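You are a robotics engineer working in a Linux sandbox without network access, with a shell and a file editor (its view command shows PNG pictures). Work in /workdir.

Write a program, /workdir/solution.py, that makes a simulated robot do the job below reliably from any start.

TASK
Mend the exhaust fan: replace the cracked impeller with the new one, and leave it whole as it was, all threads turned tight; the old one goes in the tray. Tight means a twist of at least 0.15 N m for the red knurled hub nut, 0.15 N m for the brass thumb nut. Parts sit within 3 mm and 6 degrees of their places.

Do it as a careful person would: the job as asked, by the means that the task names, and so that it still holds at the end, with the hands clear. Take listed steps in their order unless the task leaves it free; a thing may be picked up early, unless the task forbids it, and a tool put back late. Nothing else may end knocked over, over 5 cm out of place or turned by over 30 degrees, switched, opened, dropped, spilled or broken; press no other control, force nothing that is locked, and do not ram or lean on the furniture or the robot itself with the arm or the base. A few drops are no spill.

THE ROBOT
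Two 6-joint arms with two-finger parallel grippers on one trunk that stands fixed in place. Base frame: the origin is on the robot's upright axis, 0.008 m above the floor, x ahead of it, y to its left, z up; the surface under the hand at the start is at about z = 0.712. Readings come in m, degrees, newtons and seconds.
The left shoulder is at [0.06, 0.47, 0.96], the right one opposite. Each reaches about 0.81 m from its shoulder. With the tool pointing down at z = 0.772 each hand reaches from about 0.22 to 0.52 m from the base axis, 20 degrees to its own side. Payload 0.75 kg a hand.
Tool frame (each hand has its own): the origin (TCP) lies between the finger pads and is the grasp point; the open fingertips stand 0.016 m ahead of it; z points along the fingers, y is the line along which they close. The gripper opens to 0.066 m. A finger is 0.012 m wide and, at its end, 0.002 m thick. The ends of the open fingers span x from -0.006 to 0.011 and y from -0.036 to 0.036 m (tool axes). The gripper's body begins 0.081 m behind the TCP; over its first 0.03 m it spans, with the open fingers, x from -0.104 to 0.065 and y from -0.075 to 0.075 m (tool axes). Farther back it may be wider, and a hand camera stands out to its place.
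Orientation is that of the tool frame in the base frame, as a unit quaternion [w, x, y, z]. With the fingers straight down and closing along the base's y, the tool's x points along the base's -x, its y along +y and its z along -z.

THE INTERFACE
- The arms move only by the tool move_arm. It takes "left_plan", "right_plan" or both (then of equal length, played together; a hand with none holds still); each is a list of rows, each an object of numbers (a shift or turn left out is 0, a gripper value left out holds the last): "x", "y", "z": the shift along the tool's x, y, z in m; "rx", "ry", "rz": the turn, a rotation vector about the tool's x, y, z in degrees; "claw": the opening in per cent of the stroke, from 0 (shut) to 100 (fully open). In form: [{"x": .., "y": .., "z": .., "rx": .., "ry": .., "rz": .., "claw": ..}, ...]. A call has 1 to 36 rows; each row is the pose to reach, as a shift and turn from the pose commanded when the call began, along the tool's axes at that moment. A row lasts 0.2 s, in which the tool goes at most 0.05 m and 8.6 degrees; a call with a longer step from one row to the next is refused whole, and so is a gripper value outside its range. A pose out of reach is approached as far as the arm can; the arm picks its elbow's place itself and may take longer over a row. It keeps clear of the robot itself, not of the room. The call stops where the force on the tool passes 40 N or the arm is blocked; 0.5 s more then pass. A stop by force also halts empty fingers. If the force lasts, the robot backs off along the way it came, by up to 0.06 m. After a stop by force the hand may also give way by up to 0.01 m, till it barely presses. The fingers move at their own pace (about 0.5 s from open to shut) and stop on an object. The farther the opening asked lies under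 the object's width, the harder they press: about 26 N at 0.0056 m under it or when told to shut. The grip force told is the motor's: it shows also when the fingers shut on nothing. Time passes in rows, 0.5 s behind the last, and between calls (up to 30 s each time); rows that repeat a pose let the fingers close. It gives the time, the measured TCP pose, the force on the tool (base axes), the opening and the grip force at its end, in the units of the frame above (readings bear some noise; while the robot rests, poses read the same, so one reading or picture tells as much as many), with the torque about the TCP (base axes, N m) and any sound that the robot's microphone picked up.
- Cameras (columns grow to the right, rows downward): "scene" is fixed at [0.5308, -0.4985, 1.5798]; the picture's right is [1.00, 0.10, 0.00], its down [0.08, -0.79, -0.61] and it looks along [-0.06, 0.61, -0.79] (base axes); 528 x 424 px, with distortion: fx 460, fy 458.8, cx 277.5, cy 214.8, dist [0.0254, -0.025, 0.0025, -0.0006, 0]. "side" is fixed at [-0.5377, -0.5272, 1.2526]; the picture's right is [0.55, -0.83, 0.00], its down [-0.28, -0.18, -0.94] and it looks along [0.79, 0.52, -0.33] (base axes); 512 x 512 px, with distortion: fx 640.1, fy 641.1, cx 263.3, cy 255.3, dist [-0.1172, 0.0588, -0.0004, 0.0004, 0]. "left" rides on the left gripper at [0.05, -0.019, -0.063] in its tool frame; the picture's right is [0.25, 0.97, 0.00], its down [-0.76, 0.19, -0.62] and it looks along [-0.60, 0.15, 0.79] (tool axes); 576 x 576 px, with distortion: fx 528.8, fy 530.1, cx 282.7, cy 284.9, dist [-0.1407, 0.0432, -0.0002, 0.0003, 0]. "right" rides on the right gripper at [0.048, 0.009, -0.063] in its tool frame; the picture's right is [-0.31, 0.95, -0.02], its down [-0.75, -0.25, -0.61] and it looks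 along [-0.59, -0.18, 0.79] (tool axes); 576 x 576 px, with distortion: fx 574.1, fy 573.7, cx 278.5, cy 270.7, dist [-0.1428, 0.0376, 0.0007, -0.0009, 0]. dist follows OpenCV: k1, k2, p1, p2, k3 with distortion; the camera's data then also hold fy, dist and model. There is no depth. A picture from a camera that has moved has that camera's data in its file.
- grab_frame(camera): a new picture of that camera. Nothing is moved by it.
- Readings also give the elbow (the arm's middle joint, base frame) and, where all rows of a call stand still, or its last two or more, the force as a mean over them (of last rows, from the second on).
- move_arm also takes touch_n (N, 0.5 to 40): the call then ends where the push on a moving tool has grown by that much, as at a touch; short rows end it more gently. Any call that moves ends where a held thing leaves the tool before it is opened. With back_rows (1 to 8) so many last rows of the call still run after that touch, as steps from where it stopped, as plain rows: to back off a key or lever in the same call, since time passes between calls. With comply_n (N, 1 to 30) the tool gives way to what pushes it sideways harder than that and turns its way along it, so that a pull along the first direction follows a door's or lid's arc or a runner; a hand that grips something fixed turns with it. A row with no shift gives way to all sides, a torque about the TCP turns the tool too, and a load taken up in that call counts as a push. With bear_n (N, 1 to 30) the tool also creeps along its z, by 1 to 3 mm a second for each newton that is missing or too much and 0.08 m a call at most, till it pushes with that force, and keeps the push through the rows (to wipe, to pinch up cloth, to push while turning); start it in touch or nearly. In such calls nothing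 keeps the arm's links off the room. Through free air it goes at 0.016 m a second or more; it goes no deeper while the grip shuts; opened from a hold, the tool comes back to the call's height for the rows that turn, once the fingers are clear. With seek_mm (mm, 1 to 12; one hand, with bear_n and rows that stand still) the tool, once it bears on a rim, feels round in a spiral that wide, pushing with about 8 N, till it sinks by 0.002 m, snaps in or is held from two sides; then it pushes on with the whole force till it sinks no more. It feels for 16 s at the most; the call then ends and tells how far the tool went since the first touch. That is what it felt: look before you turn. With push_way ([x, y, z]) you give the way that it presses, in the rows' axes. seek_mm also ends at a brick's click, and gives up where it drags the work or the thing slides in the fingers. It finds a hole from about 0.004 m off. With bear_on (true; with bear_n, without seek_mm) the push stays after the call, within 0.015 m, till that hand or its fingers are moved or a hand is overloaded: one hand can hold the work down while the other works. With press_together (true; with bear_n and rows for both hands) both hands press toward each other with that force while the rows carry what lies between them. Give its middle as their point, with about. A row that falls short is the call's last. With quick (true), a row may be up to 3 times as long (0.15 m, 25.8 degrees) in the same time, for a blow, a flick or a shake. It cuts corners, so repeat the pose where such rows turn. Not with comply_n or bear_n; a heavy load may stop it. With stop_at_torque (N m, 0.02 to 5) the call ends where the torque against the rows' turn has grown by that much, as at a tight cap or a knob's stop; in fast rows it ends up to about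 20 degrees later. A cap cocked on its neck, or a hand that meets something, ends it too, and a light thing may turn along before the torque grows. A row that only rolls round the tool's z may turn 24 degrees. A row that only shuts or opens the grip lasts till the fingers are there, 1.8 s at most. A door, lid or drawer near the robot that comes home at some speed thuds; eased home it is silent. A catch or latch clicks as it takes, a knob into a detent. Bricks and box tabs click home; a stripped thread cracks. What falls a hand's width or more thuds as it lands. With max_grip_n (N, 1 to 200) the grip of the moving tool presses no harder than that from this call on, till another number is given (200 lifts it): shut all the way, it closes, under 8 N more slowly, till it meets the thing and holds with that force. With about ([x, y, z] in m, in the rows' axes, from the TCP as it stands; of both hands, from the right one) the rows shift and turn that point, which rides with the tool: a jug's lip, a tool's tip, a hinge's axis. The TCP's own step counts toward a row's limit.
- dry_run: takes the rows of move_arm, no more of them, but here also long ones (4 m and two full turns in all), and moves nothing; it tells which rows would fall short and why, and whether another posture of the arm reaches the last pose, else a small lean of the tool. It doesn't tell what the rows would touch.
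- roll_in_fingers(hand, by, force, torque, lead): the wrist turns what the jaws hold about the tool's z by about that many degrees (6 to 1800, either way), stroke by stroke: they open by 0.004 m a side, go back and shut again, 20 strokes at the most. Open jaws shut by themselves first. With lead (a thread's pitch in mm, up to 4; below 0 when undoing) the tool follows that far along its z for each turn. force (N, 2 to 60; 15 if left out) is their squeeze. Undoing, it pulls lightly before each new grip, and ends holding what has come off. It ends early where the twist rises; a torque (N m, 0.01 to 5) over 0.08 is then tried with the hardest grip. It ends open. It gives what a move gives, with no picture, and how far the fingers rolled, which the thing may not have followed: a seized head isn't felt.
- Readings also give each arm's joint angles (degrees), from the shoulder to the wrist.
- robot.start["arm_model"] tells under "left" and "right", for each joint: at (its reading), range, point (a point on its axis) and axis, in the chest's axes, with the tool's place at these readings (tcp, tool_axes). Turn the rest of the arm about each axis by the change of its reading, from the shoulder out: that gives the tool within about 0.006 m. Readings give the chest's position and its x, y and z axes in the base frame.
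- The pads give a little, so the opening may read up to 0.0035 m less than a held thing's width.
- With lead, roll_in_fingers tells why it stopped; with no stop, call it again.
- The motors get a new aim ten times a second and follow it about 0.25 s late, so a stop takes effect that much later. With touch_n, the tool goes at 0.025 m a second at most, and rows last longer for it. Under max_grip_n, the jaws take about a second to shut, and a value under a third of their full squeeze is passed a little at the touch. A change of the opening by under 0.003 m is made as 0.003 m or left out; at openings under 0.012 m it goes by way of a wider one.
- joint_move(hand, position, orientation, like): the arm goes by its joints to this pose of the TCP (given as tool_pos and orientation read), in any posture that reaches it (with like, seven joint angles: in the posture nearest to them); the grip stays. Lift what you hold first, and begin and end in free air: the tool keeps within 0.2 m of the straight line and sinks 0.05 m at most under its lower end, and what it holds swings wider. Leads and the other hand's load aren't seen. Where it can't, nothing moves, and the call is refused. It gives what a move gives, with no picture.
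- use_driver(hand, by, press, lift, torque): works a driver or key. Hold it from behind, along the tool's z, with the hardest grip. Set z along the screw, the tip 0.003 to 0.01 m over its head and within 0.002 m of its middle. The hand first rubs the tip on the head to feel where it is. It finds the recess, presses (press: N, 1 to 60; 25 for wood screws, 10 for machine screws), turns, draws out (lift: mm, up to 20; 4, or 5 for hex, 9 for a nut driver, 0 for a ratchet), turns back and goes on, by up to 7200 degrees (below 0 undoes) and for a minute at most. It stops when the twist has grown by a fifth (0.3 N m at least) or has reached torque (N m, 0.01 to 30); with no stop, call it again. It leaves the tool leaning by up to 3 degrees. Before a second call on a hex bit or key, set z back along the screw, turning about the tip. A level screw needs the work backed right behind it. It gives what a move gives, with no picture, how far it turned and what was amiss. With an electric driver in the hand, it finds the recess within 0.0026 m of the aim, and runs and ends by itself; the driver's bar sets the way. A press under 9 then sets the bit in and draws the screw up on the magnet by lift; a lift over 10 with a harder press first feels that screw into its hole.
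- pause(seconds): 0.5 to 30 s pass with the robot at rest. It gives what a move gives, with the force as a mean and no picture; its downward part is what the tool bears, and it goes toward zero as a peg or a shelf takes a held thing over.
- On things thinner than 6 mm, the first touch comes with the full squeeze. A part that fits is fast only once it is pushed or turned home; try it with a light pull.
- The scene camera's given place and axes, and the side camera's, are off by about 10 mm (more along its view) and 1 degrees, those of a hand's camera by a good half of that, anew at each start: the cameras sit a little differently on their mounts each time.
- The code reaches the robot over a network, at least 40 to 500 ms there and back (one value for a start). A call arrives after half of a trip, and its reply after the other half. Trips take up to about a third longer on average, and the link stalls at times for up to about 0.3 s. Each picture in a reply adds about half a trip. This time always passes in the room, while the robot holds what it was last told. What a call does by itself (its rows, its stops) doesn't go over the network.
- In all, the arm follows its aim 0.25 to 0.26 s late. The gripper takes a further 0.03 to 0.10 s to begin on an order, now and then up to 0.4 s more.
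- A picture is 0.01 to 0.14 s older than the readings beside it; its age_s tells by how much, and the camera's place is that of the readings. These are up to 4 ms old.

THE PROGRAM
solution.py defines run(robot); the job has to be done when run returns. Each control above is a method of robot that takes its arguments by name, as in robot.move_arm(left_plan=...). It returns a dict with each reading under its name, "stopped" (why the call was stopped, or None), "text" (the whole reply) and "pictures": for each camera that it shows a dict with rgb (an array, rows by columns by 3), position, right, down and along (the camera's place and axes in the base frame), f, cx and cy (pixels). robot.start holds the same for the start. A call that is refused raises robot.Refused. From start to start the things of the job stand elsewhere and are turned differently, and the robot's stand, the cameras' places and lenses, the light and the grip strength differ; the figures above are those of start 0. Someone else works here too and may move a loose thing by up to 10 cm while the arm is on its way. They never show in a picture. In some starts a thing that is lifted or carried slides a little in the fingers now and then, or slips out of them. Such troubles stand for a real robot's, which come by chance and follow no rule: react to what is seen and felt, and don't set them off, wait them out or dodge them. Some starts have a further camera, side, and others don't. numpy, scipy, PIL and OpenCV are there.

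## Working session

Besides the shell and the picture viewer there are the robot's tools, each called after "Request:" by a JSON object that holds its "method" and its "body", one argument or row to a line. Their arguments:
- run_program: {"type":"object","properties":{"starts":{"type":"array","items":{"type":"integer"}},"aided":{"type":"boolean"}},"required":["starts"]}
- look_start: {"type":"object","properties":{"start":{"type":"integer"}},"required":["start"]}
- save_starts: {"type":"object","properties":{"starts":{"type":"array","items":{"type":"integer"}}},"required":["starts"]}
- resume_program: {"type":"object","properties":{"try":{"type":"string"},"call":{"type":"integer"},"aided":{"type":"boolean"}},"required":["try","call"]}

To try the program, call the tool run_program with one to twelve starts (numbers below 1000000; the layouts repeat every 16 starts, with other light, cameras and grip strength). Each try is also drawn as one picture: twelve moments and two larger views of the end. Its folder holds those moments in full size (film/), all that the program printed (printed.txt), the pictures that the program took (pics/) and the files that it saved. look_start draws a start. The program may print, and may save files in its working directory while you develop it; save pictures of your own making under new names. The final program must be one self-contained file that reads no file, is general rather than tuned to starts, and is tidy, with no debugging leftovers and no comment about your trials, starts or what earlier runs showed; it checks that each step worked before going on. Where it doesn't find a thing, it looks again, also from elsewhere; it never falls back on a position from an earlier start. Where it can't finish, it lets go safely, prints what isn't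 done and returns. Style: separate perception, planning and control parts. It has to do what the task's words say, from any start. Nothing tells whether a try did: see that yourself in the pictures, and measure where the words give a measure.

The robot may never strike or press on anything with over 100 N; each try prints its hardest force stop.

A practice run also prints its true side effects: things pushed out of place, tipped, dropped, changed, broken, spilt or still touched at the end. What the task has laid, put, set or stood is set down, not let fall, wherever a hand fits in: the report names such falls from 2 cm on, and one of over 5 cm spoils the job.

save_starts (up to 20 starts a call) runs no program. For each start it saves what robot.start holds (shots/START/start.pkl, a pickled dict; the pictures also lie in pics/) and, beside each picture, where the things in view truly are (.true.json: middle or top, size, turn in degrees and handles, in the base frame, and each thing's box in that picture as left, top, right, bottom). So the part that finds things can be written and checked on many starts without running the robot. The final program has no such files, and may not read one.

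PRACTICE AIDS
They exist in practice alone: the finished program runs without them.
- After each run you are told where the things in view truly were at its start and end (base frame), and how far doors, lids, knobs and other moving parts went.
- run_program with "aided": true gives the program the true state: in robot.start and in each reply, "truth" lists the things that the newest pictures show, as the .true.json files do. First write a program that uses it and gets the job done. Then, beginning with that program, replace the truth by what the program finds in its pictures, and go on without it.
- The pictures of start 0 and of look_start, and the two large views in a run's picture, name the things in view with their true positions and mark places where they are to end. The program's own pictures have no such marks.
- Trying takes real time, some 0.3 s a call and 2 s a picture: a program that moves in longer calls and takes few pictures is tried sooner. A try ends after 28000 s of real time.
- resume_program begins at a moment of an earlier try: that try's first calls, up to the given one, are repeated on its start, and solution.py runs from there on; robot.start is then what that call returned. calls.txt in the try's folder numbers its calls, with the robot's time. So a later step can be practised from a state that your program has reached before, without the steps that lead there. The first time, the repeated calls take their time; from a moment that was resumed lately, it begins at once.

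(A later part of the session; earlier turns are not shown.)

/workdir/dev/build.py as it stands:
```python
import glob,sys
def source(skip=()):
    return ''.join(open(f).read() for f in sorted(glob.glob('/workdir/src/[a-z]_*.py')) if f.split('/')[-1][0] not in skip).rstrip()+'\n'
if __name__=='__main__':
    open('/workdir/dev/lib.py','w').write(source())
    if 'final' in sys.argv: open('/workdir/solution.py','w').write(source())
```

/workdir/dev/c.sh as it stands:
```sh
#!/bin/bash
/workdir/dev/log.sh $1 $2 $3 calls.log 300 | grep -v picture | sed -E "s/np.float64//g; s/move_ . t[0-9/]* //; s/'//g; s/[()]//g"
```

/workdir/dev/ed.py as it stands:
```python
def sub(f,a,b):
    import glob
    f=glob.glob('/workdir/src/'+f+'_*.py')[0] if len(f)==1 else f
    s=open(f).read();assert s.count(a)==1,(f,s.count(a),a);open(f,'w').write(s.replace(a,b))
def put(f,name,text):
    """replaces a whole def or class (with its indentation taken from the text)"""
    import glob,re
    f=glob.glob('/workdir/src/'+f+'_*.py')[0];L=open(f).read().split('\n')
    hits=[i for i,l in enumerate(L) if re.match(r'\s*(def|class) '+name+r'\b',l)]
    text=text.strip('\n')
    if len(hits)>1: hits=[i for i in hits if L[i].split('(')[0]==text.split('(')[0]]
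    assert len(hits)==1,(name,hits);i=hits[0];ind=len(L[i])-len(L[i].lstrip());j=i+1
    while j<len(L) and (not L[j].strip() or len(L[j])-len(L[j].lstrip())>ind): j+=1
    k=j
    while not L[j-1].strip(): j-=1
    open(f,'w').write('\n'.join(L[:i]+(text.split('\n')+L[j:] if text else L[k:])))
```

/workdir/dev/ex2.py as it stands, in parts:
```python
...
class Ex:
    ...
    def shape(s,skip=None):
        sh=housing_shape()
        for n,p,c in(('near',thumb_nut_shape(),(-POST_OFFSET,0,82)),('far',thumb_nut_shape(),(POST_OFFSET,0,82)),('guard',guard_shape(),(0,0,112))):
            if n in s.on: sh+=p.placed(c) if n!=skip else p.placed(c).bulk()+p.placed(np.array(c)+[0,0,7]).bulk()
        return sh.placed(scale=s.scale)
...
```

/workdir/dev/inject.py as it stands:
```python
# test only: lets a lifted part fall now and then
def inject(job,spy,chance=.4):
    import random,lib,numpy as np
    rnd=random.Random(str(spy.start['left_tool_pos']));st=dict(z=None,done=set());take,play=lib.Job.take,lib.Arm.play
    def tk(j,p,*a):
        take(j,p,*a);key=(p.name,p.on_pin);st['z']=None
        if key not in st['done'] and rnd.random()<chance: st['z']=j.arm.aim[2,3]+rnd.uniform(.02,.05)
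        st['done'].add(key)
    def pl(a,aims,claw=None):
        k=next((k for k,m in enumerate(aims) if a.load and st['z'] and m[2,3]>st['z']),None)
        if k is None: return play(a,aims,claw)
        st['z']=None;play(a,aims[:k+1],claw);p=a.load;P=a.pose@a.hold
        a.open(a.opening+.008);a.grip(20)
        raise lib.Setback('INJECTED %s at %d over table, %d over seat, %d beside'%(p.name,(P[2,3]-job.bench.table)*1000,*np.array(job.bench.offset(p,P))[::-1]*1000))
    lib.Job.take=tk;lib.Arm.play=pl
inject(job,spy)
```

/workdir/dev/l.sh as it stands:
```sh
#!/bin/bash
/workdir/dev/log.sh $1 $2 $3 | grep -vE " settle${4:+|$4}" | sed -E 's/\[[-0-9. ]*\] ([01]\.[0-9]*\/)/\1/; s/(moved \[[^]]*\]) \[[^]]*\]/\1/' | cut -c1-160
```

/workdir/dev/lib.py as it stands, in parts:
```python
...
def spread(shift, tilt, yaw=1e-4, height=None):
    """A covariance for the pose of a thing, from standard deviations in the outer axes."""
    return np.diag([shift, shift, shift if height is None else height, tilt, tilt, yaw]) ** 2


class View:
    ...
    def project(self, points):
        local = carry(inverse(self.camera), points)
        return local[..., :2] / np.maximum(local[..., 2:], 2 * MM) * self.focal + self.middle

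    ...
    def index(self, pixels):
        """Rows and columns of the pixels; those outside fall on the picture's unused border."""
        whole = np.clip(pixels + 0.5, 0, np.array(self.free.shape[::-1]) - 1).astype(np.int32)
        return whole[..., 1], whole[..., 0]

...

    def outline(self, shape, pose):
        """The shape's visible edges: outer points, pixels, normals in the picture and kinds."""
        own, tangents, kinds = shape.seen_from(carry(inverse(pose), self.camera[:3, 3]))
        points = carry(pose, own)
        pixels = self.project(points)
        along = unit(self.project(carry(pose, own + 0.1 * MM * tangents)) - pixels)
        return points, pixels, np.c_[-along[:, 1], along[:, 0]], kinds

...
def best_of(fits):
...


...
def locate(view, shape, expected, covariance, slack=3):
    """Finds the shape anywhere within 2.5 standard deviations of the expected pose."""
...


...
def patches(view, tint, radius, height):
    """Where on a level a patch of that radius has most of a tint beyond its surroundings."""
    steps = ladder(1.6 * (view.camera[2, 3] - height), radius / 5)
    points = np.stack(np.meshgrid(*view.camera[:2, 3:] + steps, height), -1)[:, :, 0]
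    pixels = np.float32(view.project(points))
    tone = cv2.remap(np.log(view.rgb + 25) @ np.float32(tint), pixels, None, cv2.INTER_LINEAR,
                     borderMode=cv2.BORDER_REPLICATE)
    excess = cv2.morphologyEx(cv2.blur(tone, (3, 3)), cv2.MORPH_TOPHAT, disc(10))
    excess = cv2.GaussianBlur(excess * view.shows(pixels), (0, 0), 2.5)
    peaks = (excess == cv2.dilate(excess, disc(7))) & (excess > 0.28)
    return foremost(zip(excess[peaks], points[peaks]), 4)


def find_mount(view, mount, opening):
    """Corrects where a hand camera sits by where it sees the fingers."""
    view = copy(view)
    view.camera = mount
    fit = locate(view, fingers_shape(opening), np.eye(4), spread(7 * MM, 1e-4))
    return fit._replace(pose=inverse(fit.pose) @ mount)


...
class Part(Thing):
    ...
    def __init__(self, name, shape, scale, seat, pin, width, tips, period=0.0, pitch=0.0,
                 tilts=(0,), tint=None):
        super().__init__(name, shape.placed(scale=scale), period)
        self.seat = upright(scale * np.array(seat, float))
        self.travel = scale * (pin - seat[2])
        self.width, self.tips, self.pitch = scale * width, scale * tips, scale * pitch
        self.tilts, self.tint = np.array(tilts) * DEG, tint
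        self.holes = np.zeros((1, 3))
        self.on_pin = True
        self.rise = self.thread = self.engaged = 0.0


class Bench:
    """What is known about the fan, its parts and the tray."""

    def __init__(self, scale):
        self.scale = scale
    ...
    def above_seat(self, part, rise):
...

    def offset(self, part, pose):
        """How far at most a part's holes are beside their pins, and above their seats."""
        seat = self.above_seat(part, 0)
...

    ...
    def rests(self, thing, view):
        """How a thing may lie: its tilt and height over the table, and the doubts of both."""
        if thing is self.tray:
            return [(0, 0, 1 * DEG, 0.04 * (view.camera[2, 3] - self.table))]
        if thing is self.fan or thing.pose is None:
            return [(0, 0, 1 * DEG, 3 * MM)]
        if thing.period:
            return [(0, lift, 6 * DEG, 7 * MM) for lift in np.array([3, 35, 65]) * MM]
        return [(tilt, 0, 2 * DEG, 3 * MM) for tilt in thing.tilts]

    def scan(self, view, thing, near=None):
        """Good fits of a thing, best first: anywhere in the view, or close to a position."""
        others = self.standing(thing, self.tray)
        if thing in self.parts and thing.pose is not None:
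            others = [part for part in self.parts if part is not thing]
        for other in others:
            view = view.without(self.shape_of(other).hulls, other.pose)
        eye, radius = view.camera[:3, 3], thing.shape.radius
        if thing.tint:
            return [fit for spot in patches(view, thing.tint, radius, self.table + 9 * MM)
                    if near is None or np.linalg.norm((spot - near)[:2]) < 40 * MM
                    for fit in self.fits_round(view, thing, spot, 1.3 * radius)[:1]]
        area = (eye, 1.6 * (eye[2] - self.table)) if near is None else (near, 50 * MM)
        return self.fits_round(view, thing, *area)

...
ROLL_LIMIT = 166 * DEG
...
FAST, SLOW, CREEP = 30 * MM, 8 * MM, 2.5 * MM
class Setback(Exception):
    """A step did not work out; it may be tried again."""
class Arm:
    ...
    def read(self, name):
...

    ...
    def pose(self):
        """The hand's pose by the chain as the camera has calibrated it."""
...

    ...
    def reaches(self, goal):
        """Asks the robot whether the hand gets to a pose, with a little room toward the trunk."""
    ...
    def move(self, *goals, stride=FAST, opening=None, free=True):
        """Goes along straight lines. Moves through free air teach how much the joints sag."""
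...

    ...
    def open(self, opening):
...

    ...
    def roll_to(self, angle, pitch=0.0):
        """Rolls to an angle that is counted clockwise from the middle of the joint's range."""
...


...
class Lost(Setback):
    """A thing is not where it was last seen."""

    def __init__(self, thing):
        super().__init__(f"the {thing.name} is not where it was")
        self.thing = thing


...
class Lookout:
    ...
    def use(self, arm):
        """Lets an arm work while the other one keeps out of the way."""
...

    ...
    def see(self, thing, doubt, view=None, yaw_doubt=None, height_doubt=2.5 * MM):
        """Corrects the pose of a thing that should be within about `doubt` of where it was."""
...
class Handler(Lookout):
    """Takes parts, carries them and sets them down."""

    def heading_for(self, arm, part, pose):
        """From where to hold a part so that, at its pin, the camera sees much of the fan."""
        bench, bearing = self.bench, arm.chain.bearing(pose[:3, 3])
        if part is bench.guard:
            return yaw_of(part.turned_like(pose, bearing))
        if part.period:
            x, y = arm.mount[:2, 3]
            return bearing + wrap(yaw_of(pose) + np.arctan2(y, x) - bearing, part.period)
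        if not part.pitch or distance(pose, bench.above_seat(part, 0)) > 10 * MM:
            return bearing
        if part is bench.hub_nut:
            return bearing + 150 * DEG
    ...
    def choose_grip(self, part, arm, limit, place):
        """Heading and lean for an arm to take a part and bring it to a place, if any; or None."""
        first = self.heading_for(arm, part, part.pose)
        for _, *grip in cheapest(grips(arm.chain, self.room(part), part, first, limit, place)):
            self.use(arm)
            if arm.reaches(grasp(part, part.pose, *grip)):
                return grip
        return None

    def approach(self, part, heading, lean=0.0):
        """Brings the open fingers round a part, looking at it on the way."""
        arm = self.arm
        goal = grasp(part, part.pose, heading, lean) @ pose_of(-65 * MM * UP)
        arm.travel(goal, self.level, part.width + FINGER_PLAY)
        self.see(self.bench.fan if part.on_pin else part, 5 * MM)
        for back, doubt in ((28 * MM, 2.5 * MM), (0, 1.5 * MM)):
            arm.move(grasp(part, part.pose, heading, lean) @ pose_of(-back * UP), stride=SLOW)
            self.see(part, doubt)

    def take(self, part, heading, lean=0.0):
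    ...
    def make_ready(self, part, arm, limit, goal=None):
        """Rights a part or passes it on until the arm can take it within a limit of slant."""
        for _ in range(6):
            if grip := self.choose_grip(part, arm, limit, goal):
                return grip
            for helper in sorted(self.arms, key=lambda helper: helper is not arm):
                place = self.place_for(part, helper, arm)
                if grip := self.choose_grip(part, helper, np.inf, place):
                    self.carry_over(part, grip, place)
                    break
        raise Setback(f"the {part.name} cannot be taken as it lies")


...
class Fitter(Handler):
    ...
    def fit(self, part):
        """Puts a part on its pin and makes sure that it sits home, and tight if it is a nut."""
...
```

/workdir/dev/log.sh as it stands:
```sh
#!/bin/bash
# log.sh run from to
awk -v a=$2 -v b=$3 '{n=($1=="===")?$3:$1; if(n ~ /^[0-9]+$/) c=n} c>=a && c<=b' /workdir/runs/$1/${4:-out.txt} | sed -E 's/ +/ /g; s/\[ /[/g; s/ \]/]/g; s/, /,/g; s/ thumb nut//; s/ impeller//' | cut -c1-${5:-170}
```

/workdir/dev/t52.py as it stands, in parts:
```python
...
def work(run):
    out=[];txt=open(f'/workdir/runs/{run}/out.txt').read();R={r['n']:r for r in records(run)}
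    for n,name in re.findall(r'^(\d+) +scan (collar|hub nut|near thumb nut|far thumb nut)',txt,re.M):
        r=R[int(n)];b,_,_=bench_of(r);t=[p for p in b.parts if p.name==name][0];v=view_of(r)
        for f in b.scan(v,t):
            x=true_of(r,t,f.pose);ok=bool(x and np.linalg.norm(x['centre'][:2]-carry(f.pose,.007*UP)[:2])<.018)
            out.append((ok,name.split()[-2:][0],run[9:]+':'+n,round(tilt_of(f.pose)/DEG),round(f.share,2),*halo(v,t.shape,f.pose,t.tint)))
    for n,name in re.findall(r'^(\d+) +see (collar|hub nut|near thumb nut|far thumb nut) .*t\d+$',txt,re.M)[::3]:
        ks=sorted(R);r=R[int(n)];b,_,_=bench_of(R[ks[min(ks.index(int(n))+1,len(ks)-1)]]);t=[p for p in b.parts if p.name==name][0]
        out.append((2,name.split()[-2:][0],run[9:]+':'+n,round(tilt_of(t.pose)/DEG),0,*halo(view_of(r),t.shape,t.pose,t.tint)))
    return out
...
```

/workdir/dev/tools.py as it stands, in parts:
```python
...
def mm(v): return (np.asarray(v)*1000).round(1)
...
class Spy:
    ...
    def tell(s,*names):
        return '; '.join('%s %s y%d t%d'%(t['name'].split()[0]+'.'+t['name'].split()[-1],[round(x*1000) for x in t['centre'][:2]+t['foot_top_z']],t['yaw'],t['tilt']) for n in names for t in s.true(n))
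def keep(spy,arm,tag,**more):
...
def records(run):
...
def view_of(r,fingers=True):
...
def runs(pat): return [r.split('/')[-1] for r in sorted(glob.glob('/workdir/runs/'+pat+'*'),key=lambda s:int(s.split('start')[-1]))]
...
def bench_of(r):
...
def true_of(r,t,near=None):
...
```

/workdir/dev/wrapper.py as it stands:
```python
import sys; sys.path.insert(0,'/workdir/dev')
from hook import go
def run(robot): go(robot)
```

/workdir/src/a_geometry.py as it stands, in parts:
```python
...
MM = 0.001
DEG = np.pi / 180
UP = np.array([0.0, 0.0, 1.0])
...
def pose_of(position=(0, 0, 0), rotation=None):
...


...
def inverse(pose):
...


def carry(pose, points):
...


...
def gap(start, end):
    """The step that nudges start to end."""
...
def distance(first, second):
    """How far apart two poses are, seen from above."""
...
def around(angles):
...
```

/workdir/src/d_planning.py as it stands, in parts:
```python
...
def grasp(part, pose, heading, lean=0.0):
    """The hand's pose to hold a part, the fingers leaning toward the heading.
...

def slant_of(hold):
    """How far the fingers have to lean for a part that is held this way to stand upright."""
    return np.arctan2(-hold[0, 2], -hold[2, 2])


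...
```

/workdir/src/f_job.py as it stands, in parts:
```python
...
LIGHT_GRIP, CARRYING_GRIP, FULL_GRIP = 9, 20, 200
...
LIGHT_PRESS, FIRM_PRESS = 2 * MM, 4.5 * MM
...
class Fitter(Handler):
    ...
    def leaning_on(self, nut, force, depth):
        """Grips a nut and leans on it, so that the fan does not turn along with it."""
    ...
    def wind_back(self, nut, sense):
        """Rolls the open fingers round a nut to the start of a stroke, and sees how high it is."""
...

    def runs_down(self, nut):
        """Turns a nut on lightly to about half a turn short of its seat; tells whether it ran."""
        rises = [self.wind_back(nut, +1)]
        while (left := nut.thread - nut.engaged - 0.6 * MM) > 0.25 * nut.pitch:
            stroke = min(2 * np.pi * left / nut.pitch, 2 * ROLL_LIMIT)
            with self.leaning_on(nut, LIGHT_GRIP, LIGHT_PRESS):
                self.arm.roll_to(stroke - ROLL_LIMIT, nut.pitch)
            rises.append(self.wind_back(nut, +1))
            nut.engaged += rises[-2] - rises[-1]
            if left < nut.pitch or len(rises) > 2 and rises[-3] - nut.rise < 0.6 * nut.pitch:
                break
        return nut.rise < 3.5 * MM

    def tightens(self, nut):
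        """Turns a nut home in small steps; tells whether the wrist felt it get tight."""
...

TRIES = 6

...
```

```bash
cd /workdir && python - <<'E'
import sys;sys.path.insert(0,'dev')
from ed import *
sub('c','''def find_mount(view, mount, opening):''','''def stands_out(view, tint, points):
    """Whether the outline of a convex set of points has more of a tint within it than round it."""
    pixels, rays = view.project(points), around(np.arange(24) * np.pi / 12)[:, :2]
    middle = (pixels.min(0) + pixels.max(0)) / 2
    radii = (((pixels - middle) @ rays.T).max(0) / np.maximum(rays @ rays.T, 1e-3)).min(1)
    rings = np.array([0.5, 0.6, 0.7, 0.8, 1.3, 1.45, 1.6])[:, None, None] * radii[:, None] * rays
    tones = cv2.blur(view.tone(tint), (3, 3))[view.index(middle + rings)]
    return np.percentile(tones[:4].mean(0) - tones[4:].mean(0), 25) > 0.18


def find_mount(view, mount, opening):''')
sub('c','''    tone = cv2.remap(np.log(view.rgb + 25) @ np.float32(tint), pixels, None, cv2.INTER_LINEAR,
''','''    tone = cv2.remap(view.tone(tint), pixels, None, cv2.INTER_LINEAR,
''')
sub('c','''    def outline(self, shape, pose):''','''    def tone(self, tint):
        return np.log(self.rgb + 25) @ np.float32(tint)

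    def outline(self, shape, pose):''')
sub('c','''        if thing is self.tray:
            fits = [fit._replace''','''        if thing.tint:
            fits = [fit for fit in fits
                    if stands_out(view, thing.tint, carry(fit.pose, thing.shape.corners))]
        if thing is self.tray:
            fits = [fit._replace''')
sub('f','''    """Takes parts, carries them and sets them down."""
''','''    """Takes parts, carries them and sets them down."""

    def __init__(self, robot):
        super().__init__(robot)
        self.blocked = []
''')
sub('f','''            self.use(arm)
            if arm.reaches(grasp(part, part.pose, *grip)):
                return grip
''','''            self.use(arm)
            hand = grasp(part, part.pose, *grip)
            if not any(alike(hand, other) for other in self.blocked) and arm.reaches(hand):
                return grip
''')
sub('f','''            arm.move(grasp(part, part.pose, heading, lean) @ pose_of(-back * UP), stride=SLOW)
            self.see(part, doubt)
''','''            goal, sag = grasp(part, part.pose, heading, lean), arm.sag.copy()
            arm.move(goal @ pose_of(-back * UP), stride=SLOW)
            if (inverse(arm.pose) @ goal)[2, 3] > back + 8 * MM:
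                arm.sag = sag
                self.blocked.append(goal)
                raise Setback(f"something keeps the fingers off the {part.name}")
            self.see(part, doubt)
''')
sub('d','''def slant_of(hold):''','''def alike(hand, other):
    return distance(hand, other) < 20 * MM and np.linalg.norm(gap(hand, other)[3:]) < 14 * DEG


def slant_of(hold):''')
E
python dev/build.py; sed -n 1,200p src/a_geometry.py | grep -E "^def |\"\"\"" | head -50; cd dev; cat > t53.py <<'E'
from tools import *
import re
for run in runs('028')+runs('032')+runs('033'):
    L=open(f'/workdir/runs/{run}/out.txt').read().split('\n');R=records(run);ns=[r['n'] for r in R]
    for i,l in enumerate(L):
        m=re.match(r'\d+ find l (collar|hub nut|near thumb nut|far thumb nut|guard)',l)
        if not m: continue
        nx=[x for x in L[i+1:i+4] if 'moved' not in x]
        if 'see fan' not in nx[0]: continue
        n=int(nx[0].split()[0]);r=R[ns.index(n)];b,_,_=bench_of(R[ns.index(n)+1]);part=[p for p in b.parts if p.name==m[1]][0];v=view_of(r)
        cov=spread(1.2*MM,2*DEG,1e-4,part.travel/10)
        f=best_of(locate(v,part.shape,b.above_seat(part,z),cov,4) for z in np.linspace(0,part.travel,6))
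        x=true_of(r,part,f.pose);on=x and np.linalg.norm(x['centre'][:2]-f.pose[:2,3])<.01
        print(run[:3],run[9:],n,m[1][:6],'ON' if on else 'off',mm(b.offset(part,f.pose)),'%.2f/%d'%f[2:],part.tint and stands_out(v,part.tint,carry(f.pose,part.shape.corners)),on and (mm(x['foot_top_z'][0]-f.pose[2,3]),x['tilt']))
E
python t53.py | sed 's/np.float64//'
```

```text
"""Replace the cracked impeller of an exhaust fan.
"""
def turn(vector):
def turn_vector(matrix):
def unit(vectors):
def wrap(angle, period=2 * np.pi):
def pose_of(position=(0, 0, 0), rotation=None):
def upright(position, yaw=0.0):
def pointing_down(position, yaw=0.0):
def yaw_of(pose):
    """The turn about the vertical, of an upright thing or of a hand that points down."""
def tilt_of(pose):
def on_edge(pose):
    """Whether a thing lies neither upright nor upside down."""
def levelled(pose):
def inverse(pose):
def carry(pose, points):
def shifted(pose, shift):
def nudged(pose, step):
    """The pose shifted by step[:3] and turned about its own origin by step[3:], in outer axes."""
def gap(start, end):
    """The step that nudges start to end."""
def distance(first, second):
    """How far apart two poses are, seen from above."""
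def lever(arm):
    """Turns a step of a rigid body at one point into its step at the point `arm` away."""
def around(angles):
032 36 219 far th ON [1.4 6.8] 0.99/77 True ((-4.9), 0)
032 109 357 hub nu ON [0.3 6.1] 0.95/98 True ((0.9), 0)
033 48 232 guard ON [0.9 1. ] 0.80/233 None ((3.8), 0)
033 48 348 collar ON [ 0.1 -0.4] 0.85/64 True ((2.8), 0)
033 49 189 far th off [ 4.  -0.7] 0.28/22 False False
033 49 218 guard ON [0.4 0.3] 0.83/225 None ((0.4), 0)
033 50 353 hub nu ON [0.9 7.1] 0.89/88 True ((-4.2), 0)
033 50 461 collar ON [1.1 0.9] 0.89/67 True ((-4.4), 0)
033 53 338 collar ON [0.8 0.7] 0.84/64 True ((-2.4), 0)
033 54 212 far th off [ 3.3 -0.7] 0.22/17 False False
033 55 293 guard ON [0.4 0.8] 0.87/241 None ((0.4), 0)
033 60 233 guard ON [ 0.7 -0.5] 0.80/226 None ((-2.3), 0)
033 60 348 collar ON [0.9 0.8] 0.88/66 True ((-4.6), 0)
033 61 331 collar ON [ 0.3 -0.2] 0.88/66 True ((-3.7), 0)
033 63 217 far th ON [1.  7.4] 0.99/77 True ((-3.8), 0)
033 63 303 guard ON [ 0.8 -0.2] 0.79/230 None ((-1.8), 0)
033 63 409 collar ON [0.2 0.1] 0.87/66 True ((-2.2), 0)
```

```bash
cd /workdir && python - <<'E'
import sys;sys.path.insert(0,'dev')
from ed import *
sub('f','''    """A thing is not where it was last seen."""

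    def __init__(self, thing):
        super().__init__(f"the {thing.name} is not where it was")
''','''    """A thing has to be looked for anew."""

    def __init__(self, thing, trouble="is not where it was"):
        super().__init__(f"the {thing.name} {trouble}")
''')
sub('f','''raise Setback(f"the {part.name} cannot be taken as it lies")''','''raise Lost(part, "cannot be taken as it lies")''')
E
dev/l.sh 033_start55 160 262 | grep -E "rise|Setb|unscrew|offset" | cut -c1-100| sed 's/T\[.*t0//' | tr '\n' ';'; echo; dev/l.sh 033_start55 735 832 | grep -v press| cut -c1-420
```

```text
161 see far [0.1 -0.1 -0.5] 0.95/73  rise -0.90;161 unscrew l far;163 see far [-0.4 0.2 0.2] 0.88/68  rise -0.72;174 see far [0. -0.2 0.7] 0.92/71  rise 0.01;179 see far [-0.5 0. 0.8] 0.83/64  rise 0.82;184 see far [-0.1 0.2 0.6] 0.95/73  rise 1.46;189 see far [-0.2 0.4 1.] 0.91/70  rise 2.47;Setback: stopped in row 7 (left hand): the held thing left the tool; the commanded pose is now the m;198 see far [0.4 -0.3 -0.7] 0.92/71  rise 1.76;200 see far [-0. 0.3 -0.2] 0.95/73  rise 1.58;200 unscrew l far;202 see far [-0.2 0.1 -0.1] 0.87/67  rise 1.48;212 see far [-0.5 0.1 0.8] 0.82/63  rise 2.27;218 see far [-1.1 1.1 1.] 0.91/69  rise 3.26;226 see far [-1.1 1.1 0.6] 0.88/66  rise 3.84;232 see far [-0.4 0.2 -0.1] 0.86/66  rise 3.76;Setback: the far does not come loose.;240 see far [0.7 -0.1 -0.7] 0.95/73  rise 3.04;242 see far [-0. 0.1 -0.3] 0.91/70  rise 2.77;242 unscrew l far;244 see far [-0.5 -0. 0.] 0.95/73  rise 2.81;255 see far [0.2 0. 0.] 0.86/66  rise 2.82;260 see far [-0.1 0.2 -0.] 0.90/69  rise 2.79;
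736 held [-0.5 0.1 0.2] 0.98/50 w23.4 F[3.9 -3.2 -0.5] T[392,309,710] y86 t0
736 see fan [-0.1 -0.5 0.] 0.85/132 T[346,181,710] y-82 t0
736 offset [0.6 29.9] travel 11.0
738 held [-0.1 -0. -0.] 0.98/49 w23.4 F[1.4 -0.9 -1.4] T[392,309,710] y86 t0
738 see fan [0.4 0.4 0.2] 0.85/95 T[346,181,710] y-82 t0
738 offset [0.8 20.] travel 11.0
745 moved [1.2 -2.1 5.7] F [0. -1.7 3.6]
746 held [-0.2 0.1 -0.] 0.90/45 w23.4 F[0. -1.7 3.6] T[392,309,710] y86 t0
746 see fan [-0.4 -0.2 -0.3] 0.90/118 T[346,181,710] y-82 t0
746 offset [2.8 12.] travel 11.0
748 moved [0.4 -0.3 -0.6] F [-1.7 1.2 -1.6]
749 held [0. 0. 0.] 0.96/48 w23.4 F[-1.7 1.2 -1.6] T[392,309,710] y86 t0
749 see fan [0.1 -0.2 0.1] 0.85/93 T[346,181,710] y-82 t0
749 offset [0.4 19.4] travel 11.0
756 moved [0.2 0.1 0.7] F [0.9 -0.4 3.5]
757 held [-0.1 0.1 0.] 0.92/47 w23.4 F[0.9 -0.4 3.5] T[392,309,710] y86 t0
757 see fan [0.6 0.1 -0.1] 0.87/121 T[346,181,710] y-82 t0
757 offset [0.7 6.8] travel 11.0
760 drew 0.2 False
760 let_go l
762 runs_down l far
764 see far [-0.2 -0. 0.4] 0.87/66 T[421,123,777] y23 t0 rise 7.02
771 see far [0.1 -0.5 -0.7] 0.88/67 T[421,123,776] y49 t0 rise 6.29
779 see far [0.4 -0. -1.] 0.90/69 T[421,123,776] y83 t0 rise 5.30
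787 see far [0.1 -0.4 -0.4] 0.91/70 T[422,122,775] y-87 t0 rise 4.93
787 sits_home l far
791 see far [-0.3 -0.4 0.6] 0.91/69 T[422,122,775] y-87 t0 rise 5.58
791 see fan [-0.1 -0.6 0.] 0.89/154 T[347,180,710] y-83 t0
791 pull_off l far
791 approach l far -45
794 see fan [0.6 1.1 -0.1] 0.92/122 T[347,180,710] y-83 t0
796 see far [0.3 0. -0.4] 0.92/71 T[422,122,775] y-87 t0 rise 5.17
798 see far [0.1 -0. -0.4] 0.88/68 T[422,122,775] y-87 t0 rise 4.73
798 unscrew l far
800 see far [-0.4 0.2 0.1] 0.94/72 T[422,122,775] y-87 t0 rise 4.84
810 see far [-0.1 0.6 0.9] 0.91/70 T[421,123,776] y-127 t0 rise 5.75
815 see far [-0.1 -0.2 0.6] 0.84/65 T[421,123,777] y-173 t0 rise 6.36
820 see far [-0.5 0.1 0.6] 0.88/68 T[421,123,777] y142 t0 rise 6.96
825 see far [0.2 0.3 0.1] 0.95/73 T[421,123,777] y113 t0 rise 7.02
825 take l far 150
828 moved [0. 0.3 -0.9] F [2.4 -0.9 -0.7]
829 held [-0.1 -0.1 -0.1] 0.98/49 w23.2 F[2.4 -0.9 -0.7] T[421,124,790] y141 t0
829 see fan [0.3 -1. 0.4] 0.88/101 T[346,181,710] y-83 t0
829 offset [1.3 19.7] travel 11.0
Setback: the far does not go home.
829 withdraw l
831 set_down l [408. 436.5 710.9]
```

```bash
cd /workdir && python - <<'E'
import sys;sys.path.insert(0,'dev')
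from ed import *
put('f','runs_down','''    def runs_down(self, nut):
        """Turns a nut on lightly to about half a turn short of its seat; tells whether it ran."""
        rises = [self.wind_back(nut, +1)]
        while (left := nut.free_run) > 0.25 * nut.pitch:
            stroke = min(2 * np.pi * left / nut.pitch, 2 * ROLL_LIMIT)
            with self.leaning_on(nut, LIGHT_GRIP, LIGHT_PRESS):
                self.arm.roll_to(stroke - ROLL_LIMIT, nut.pitch)
            rises.append(self.wind_back(nut, +1))
            nut.engaged += rises[-2] - rises[-1]
            stuck = len(rises) > 2 and rises[-3] - nut.rise < 0.6 * nut.pitch
            if stuck or left < nut.pitch:
                break
        return nut.rise < 3.5 * MM
''')
sub('c','''        self.rise = self.thread = self.engaged = 0.0
''','''        self.rise = self.thread = self.engaged = 0.0

    @property
    def free_run(self):
        """How far a nut can surely run down its thread before it meets its seat."""
        return max(self.thread - self.engaged - 0.6 * MM, self.rise - 2.5 * MM)
''')
sub('f','TRIES = 6','TRIES = 8')
E
python dev/build.py; cp dev/wrapper.py solution.py; cp dev/inject.py /tmp/patch.py; sed -n '/def runs_down/,/def tightens/p' src/f_job.py | tail -5; cd dev; python t40.py
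```

```text
            if stuck or left < nut.pitch:
                break
        return nut.rise < 3.5 * MM

    def tightens(self, nut):
026_start16 n:0.00/t0 f:0.00/t0 g:0.02/t0 h:0.00/t0 c:0.00/t0 c:0.00/t0 | n:0.01/10/0 c:0.00/0/0 h:0.00/0/0 g:0.02/21/0 f:0.00/0/0 n:0.00/0/0 False 1
026_start18 n:0.00/t0 f:0.00/t0 g:0.02/t0 h:0.00/t0 c:0.00/t0 c:0.00/t0 | n:0.19/36/9 c:0.00/0/0 h:0.00/0/0 g:0.02/26/0 f:0.00/0/0 n:0.00/0/0 False 1
026_start19 n:0.00/t0 f:0.00/t0 g:0.02/t0 h:0.00/t0 c:0.00/t0 c:0.00/t0 | n:0.03/22/0 c:0.00/0/0 h:0.00/0/0 g:0.02/22/0 f:0.00/0/0 n:0.00/0/0 False 1
026_start20 n:0.00/t0 f:0.00/t0 g:0.02/t0 h:0.00/t0 c:0.00/t0 c:0.00/t0 | n:0.02/-25/0 c:0.00/0/0 h:0.00/0/0 g:0.02/19/0 f:0.00/0/0 n:0.00/0/0 False 1
026_start22 n:0.05/t0 f:0.00/t0 g:0.01/t0 h:0.05/t0 c:0.03/t0 c:0.02/t0 | n:0.22/12/12 c:0.03/29/0 h:0.05/-60/0 g:0.01/6/0 f:0.00/0/0 n:0.05/-60/0 True 1
026_start23 n:0.00/t0 f:0.00/t0 g:0.05/t0 h:0.00/t0 c:0.00/t0 c:0.02/t0 | n:0.03/-35/0 c:0.00/0/0 h:0.00/0/0 g:0.05/-59/0 f:0.00/0/0 n:0.00/0/0 False 1
026_start24 n:0.00/t0 f:0.00/t0 g:0.00/t0 h:0.00/t0 c:0.00/t0 c:0.00/t0 | n:- (left [381.  391.5] []) (right tray 0.03/0) c:0.00/0/0 h:0.00/0/0 g:0.00/-2/0 f:0.00/0/0 n:0.00/0/0 True 1
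026_start26 n:0.00/t0 f:0.00/t0 g:0.05/t0 h:0.00/t0 c:0.00/t0 c:0.00/t0 | n:0.00/1/0 c:0.00/0/0 h:0.00/0/0 g:0.05/-61/0 f:0.00/0/0 n:0.00/0/0 False 1
026_start27 n:0.00/t0 f:0.00/t0 g:0.03/t0 h:0.05/t0 c:0.00/t0 c:0.02/t0 | n:0.01/6/0 c:0.00/0/0 h:0.05/-60/0 g:0.03/-38/0 f:0.00/0/0 n:0.00/0/0 False 1
026_start28 n:0.00/t0 f:0.01/t0 g:0.06/t0 h:0.00/t0 c:0.00/t0 c:0.02/t0 | n:0.02/13/0 c:0.00/0/0 h:0.00/0/0 g:0.06/-74/0 f:0.01/0/0 n:0.00/0/0 True 1
026_start30 n:0.00/t0 f:0.00/t0 g:0.02/t0 h:0.00/t0 c:0.00/t0 c:0.00/t0 | n:0.22/-12/12 c:0.00/0/0 h:0.00/0/0 g:0.02/27/0 f:0.00/0/0 n:0.00/0/0 False 1
026_start31 n:0.00/t0 f:0.00/t0 g:0.03/t0 h:0.00/t0 c:0.03/t0 c:0.00/t0 | n:- (left [520.5  13.5] []) (right tray 0.03/0) c:0.03/29/0 h:0.00/0/0 g:0.03/-30/0 f:0.00/0/0 n:0.00/0/0 True 1
```

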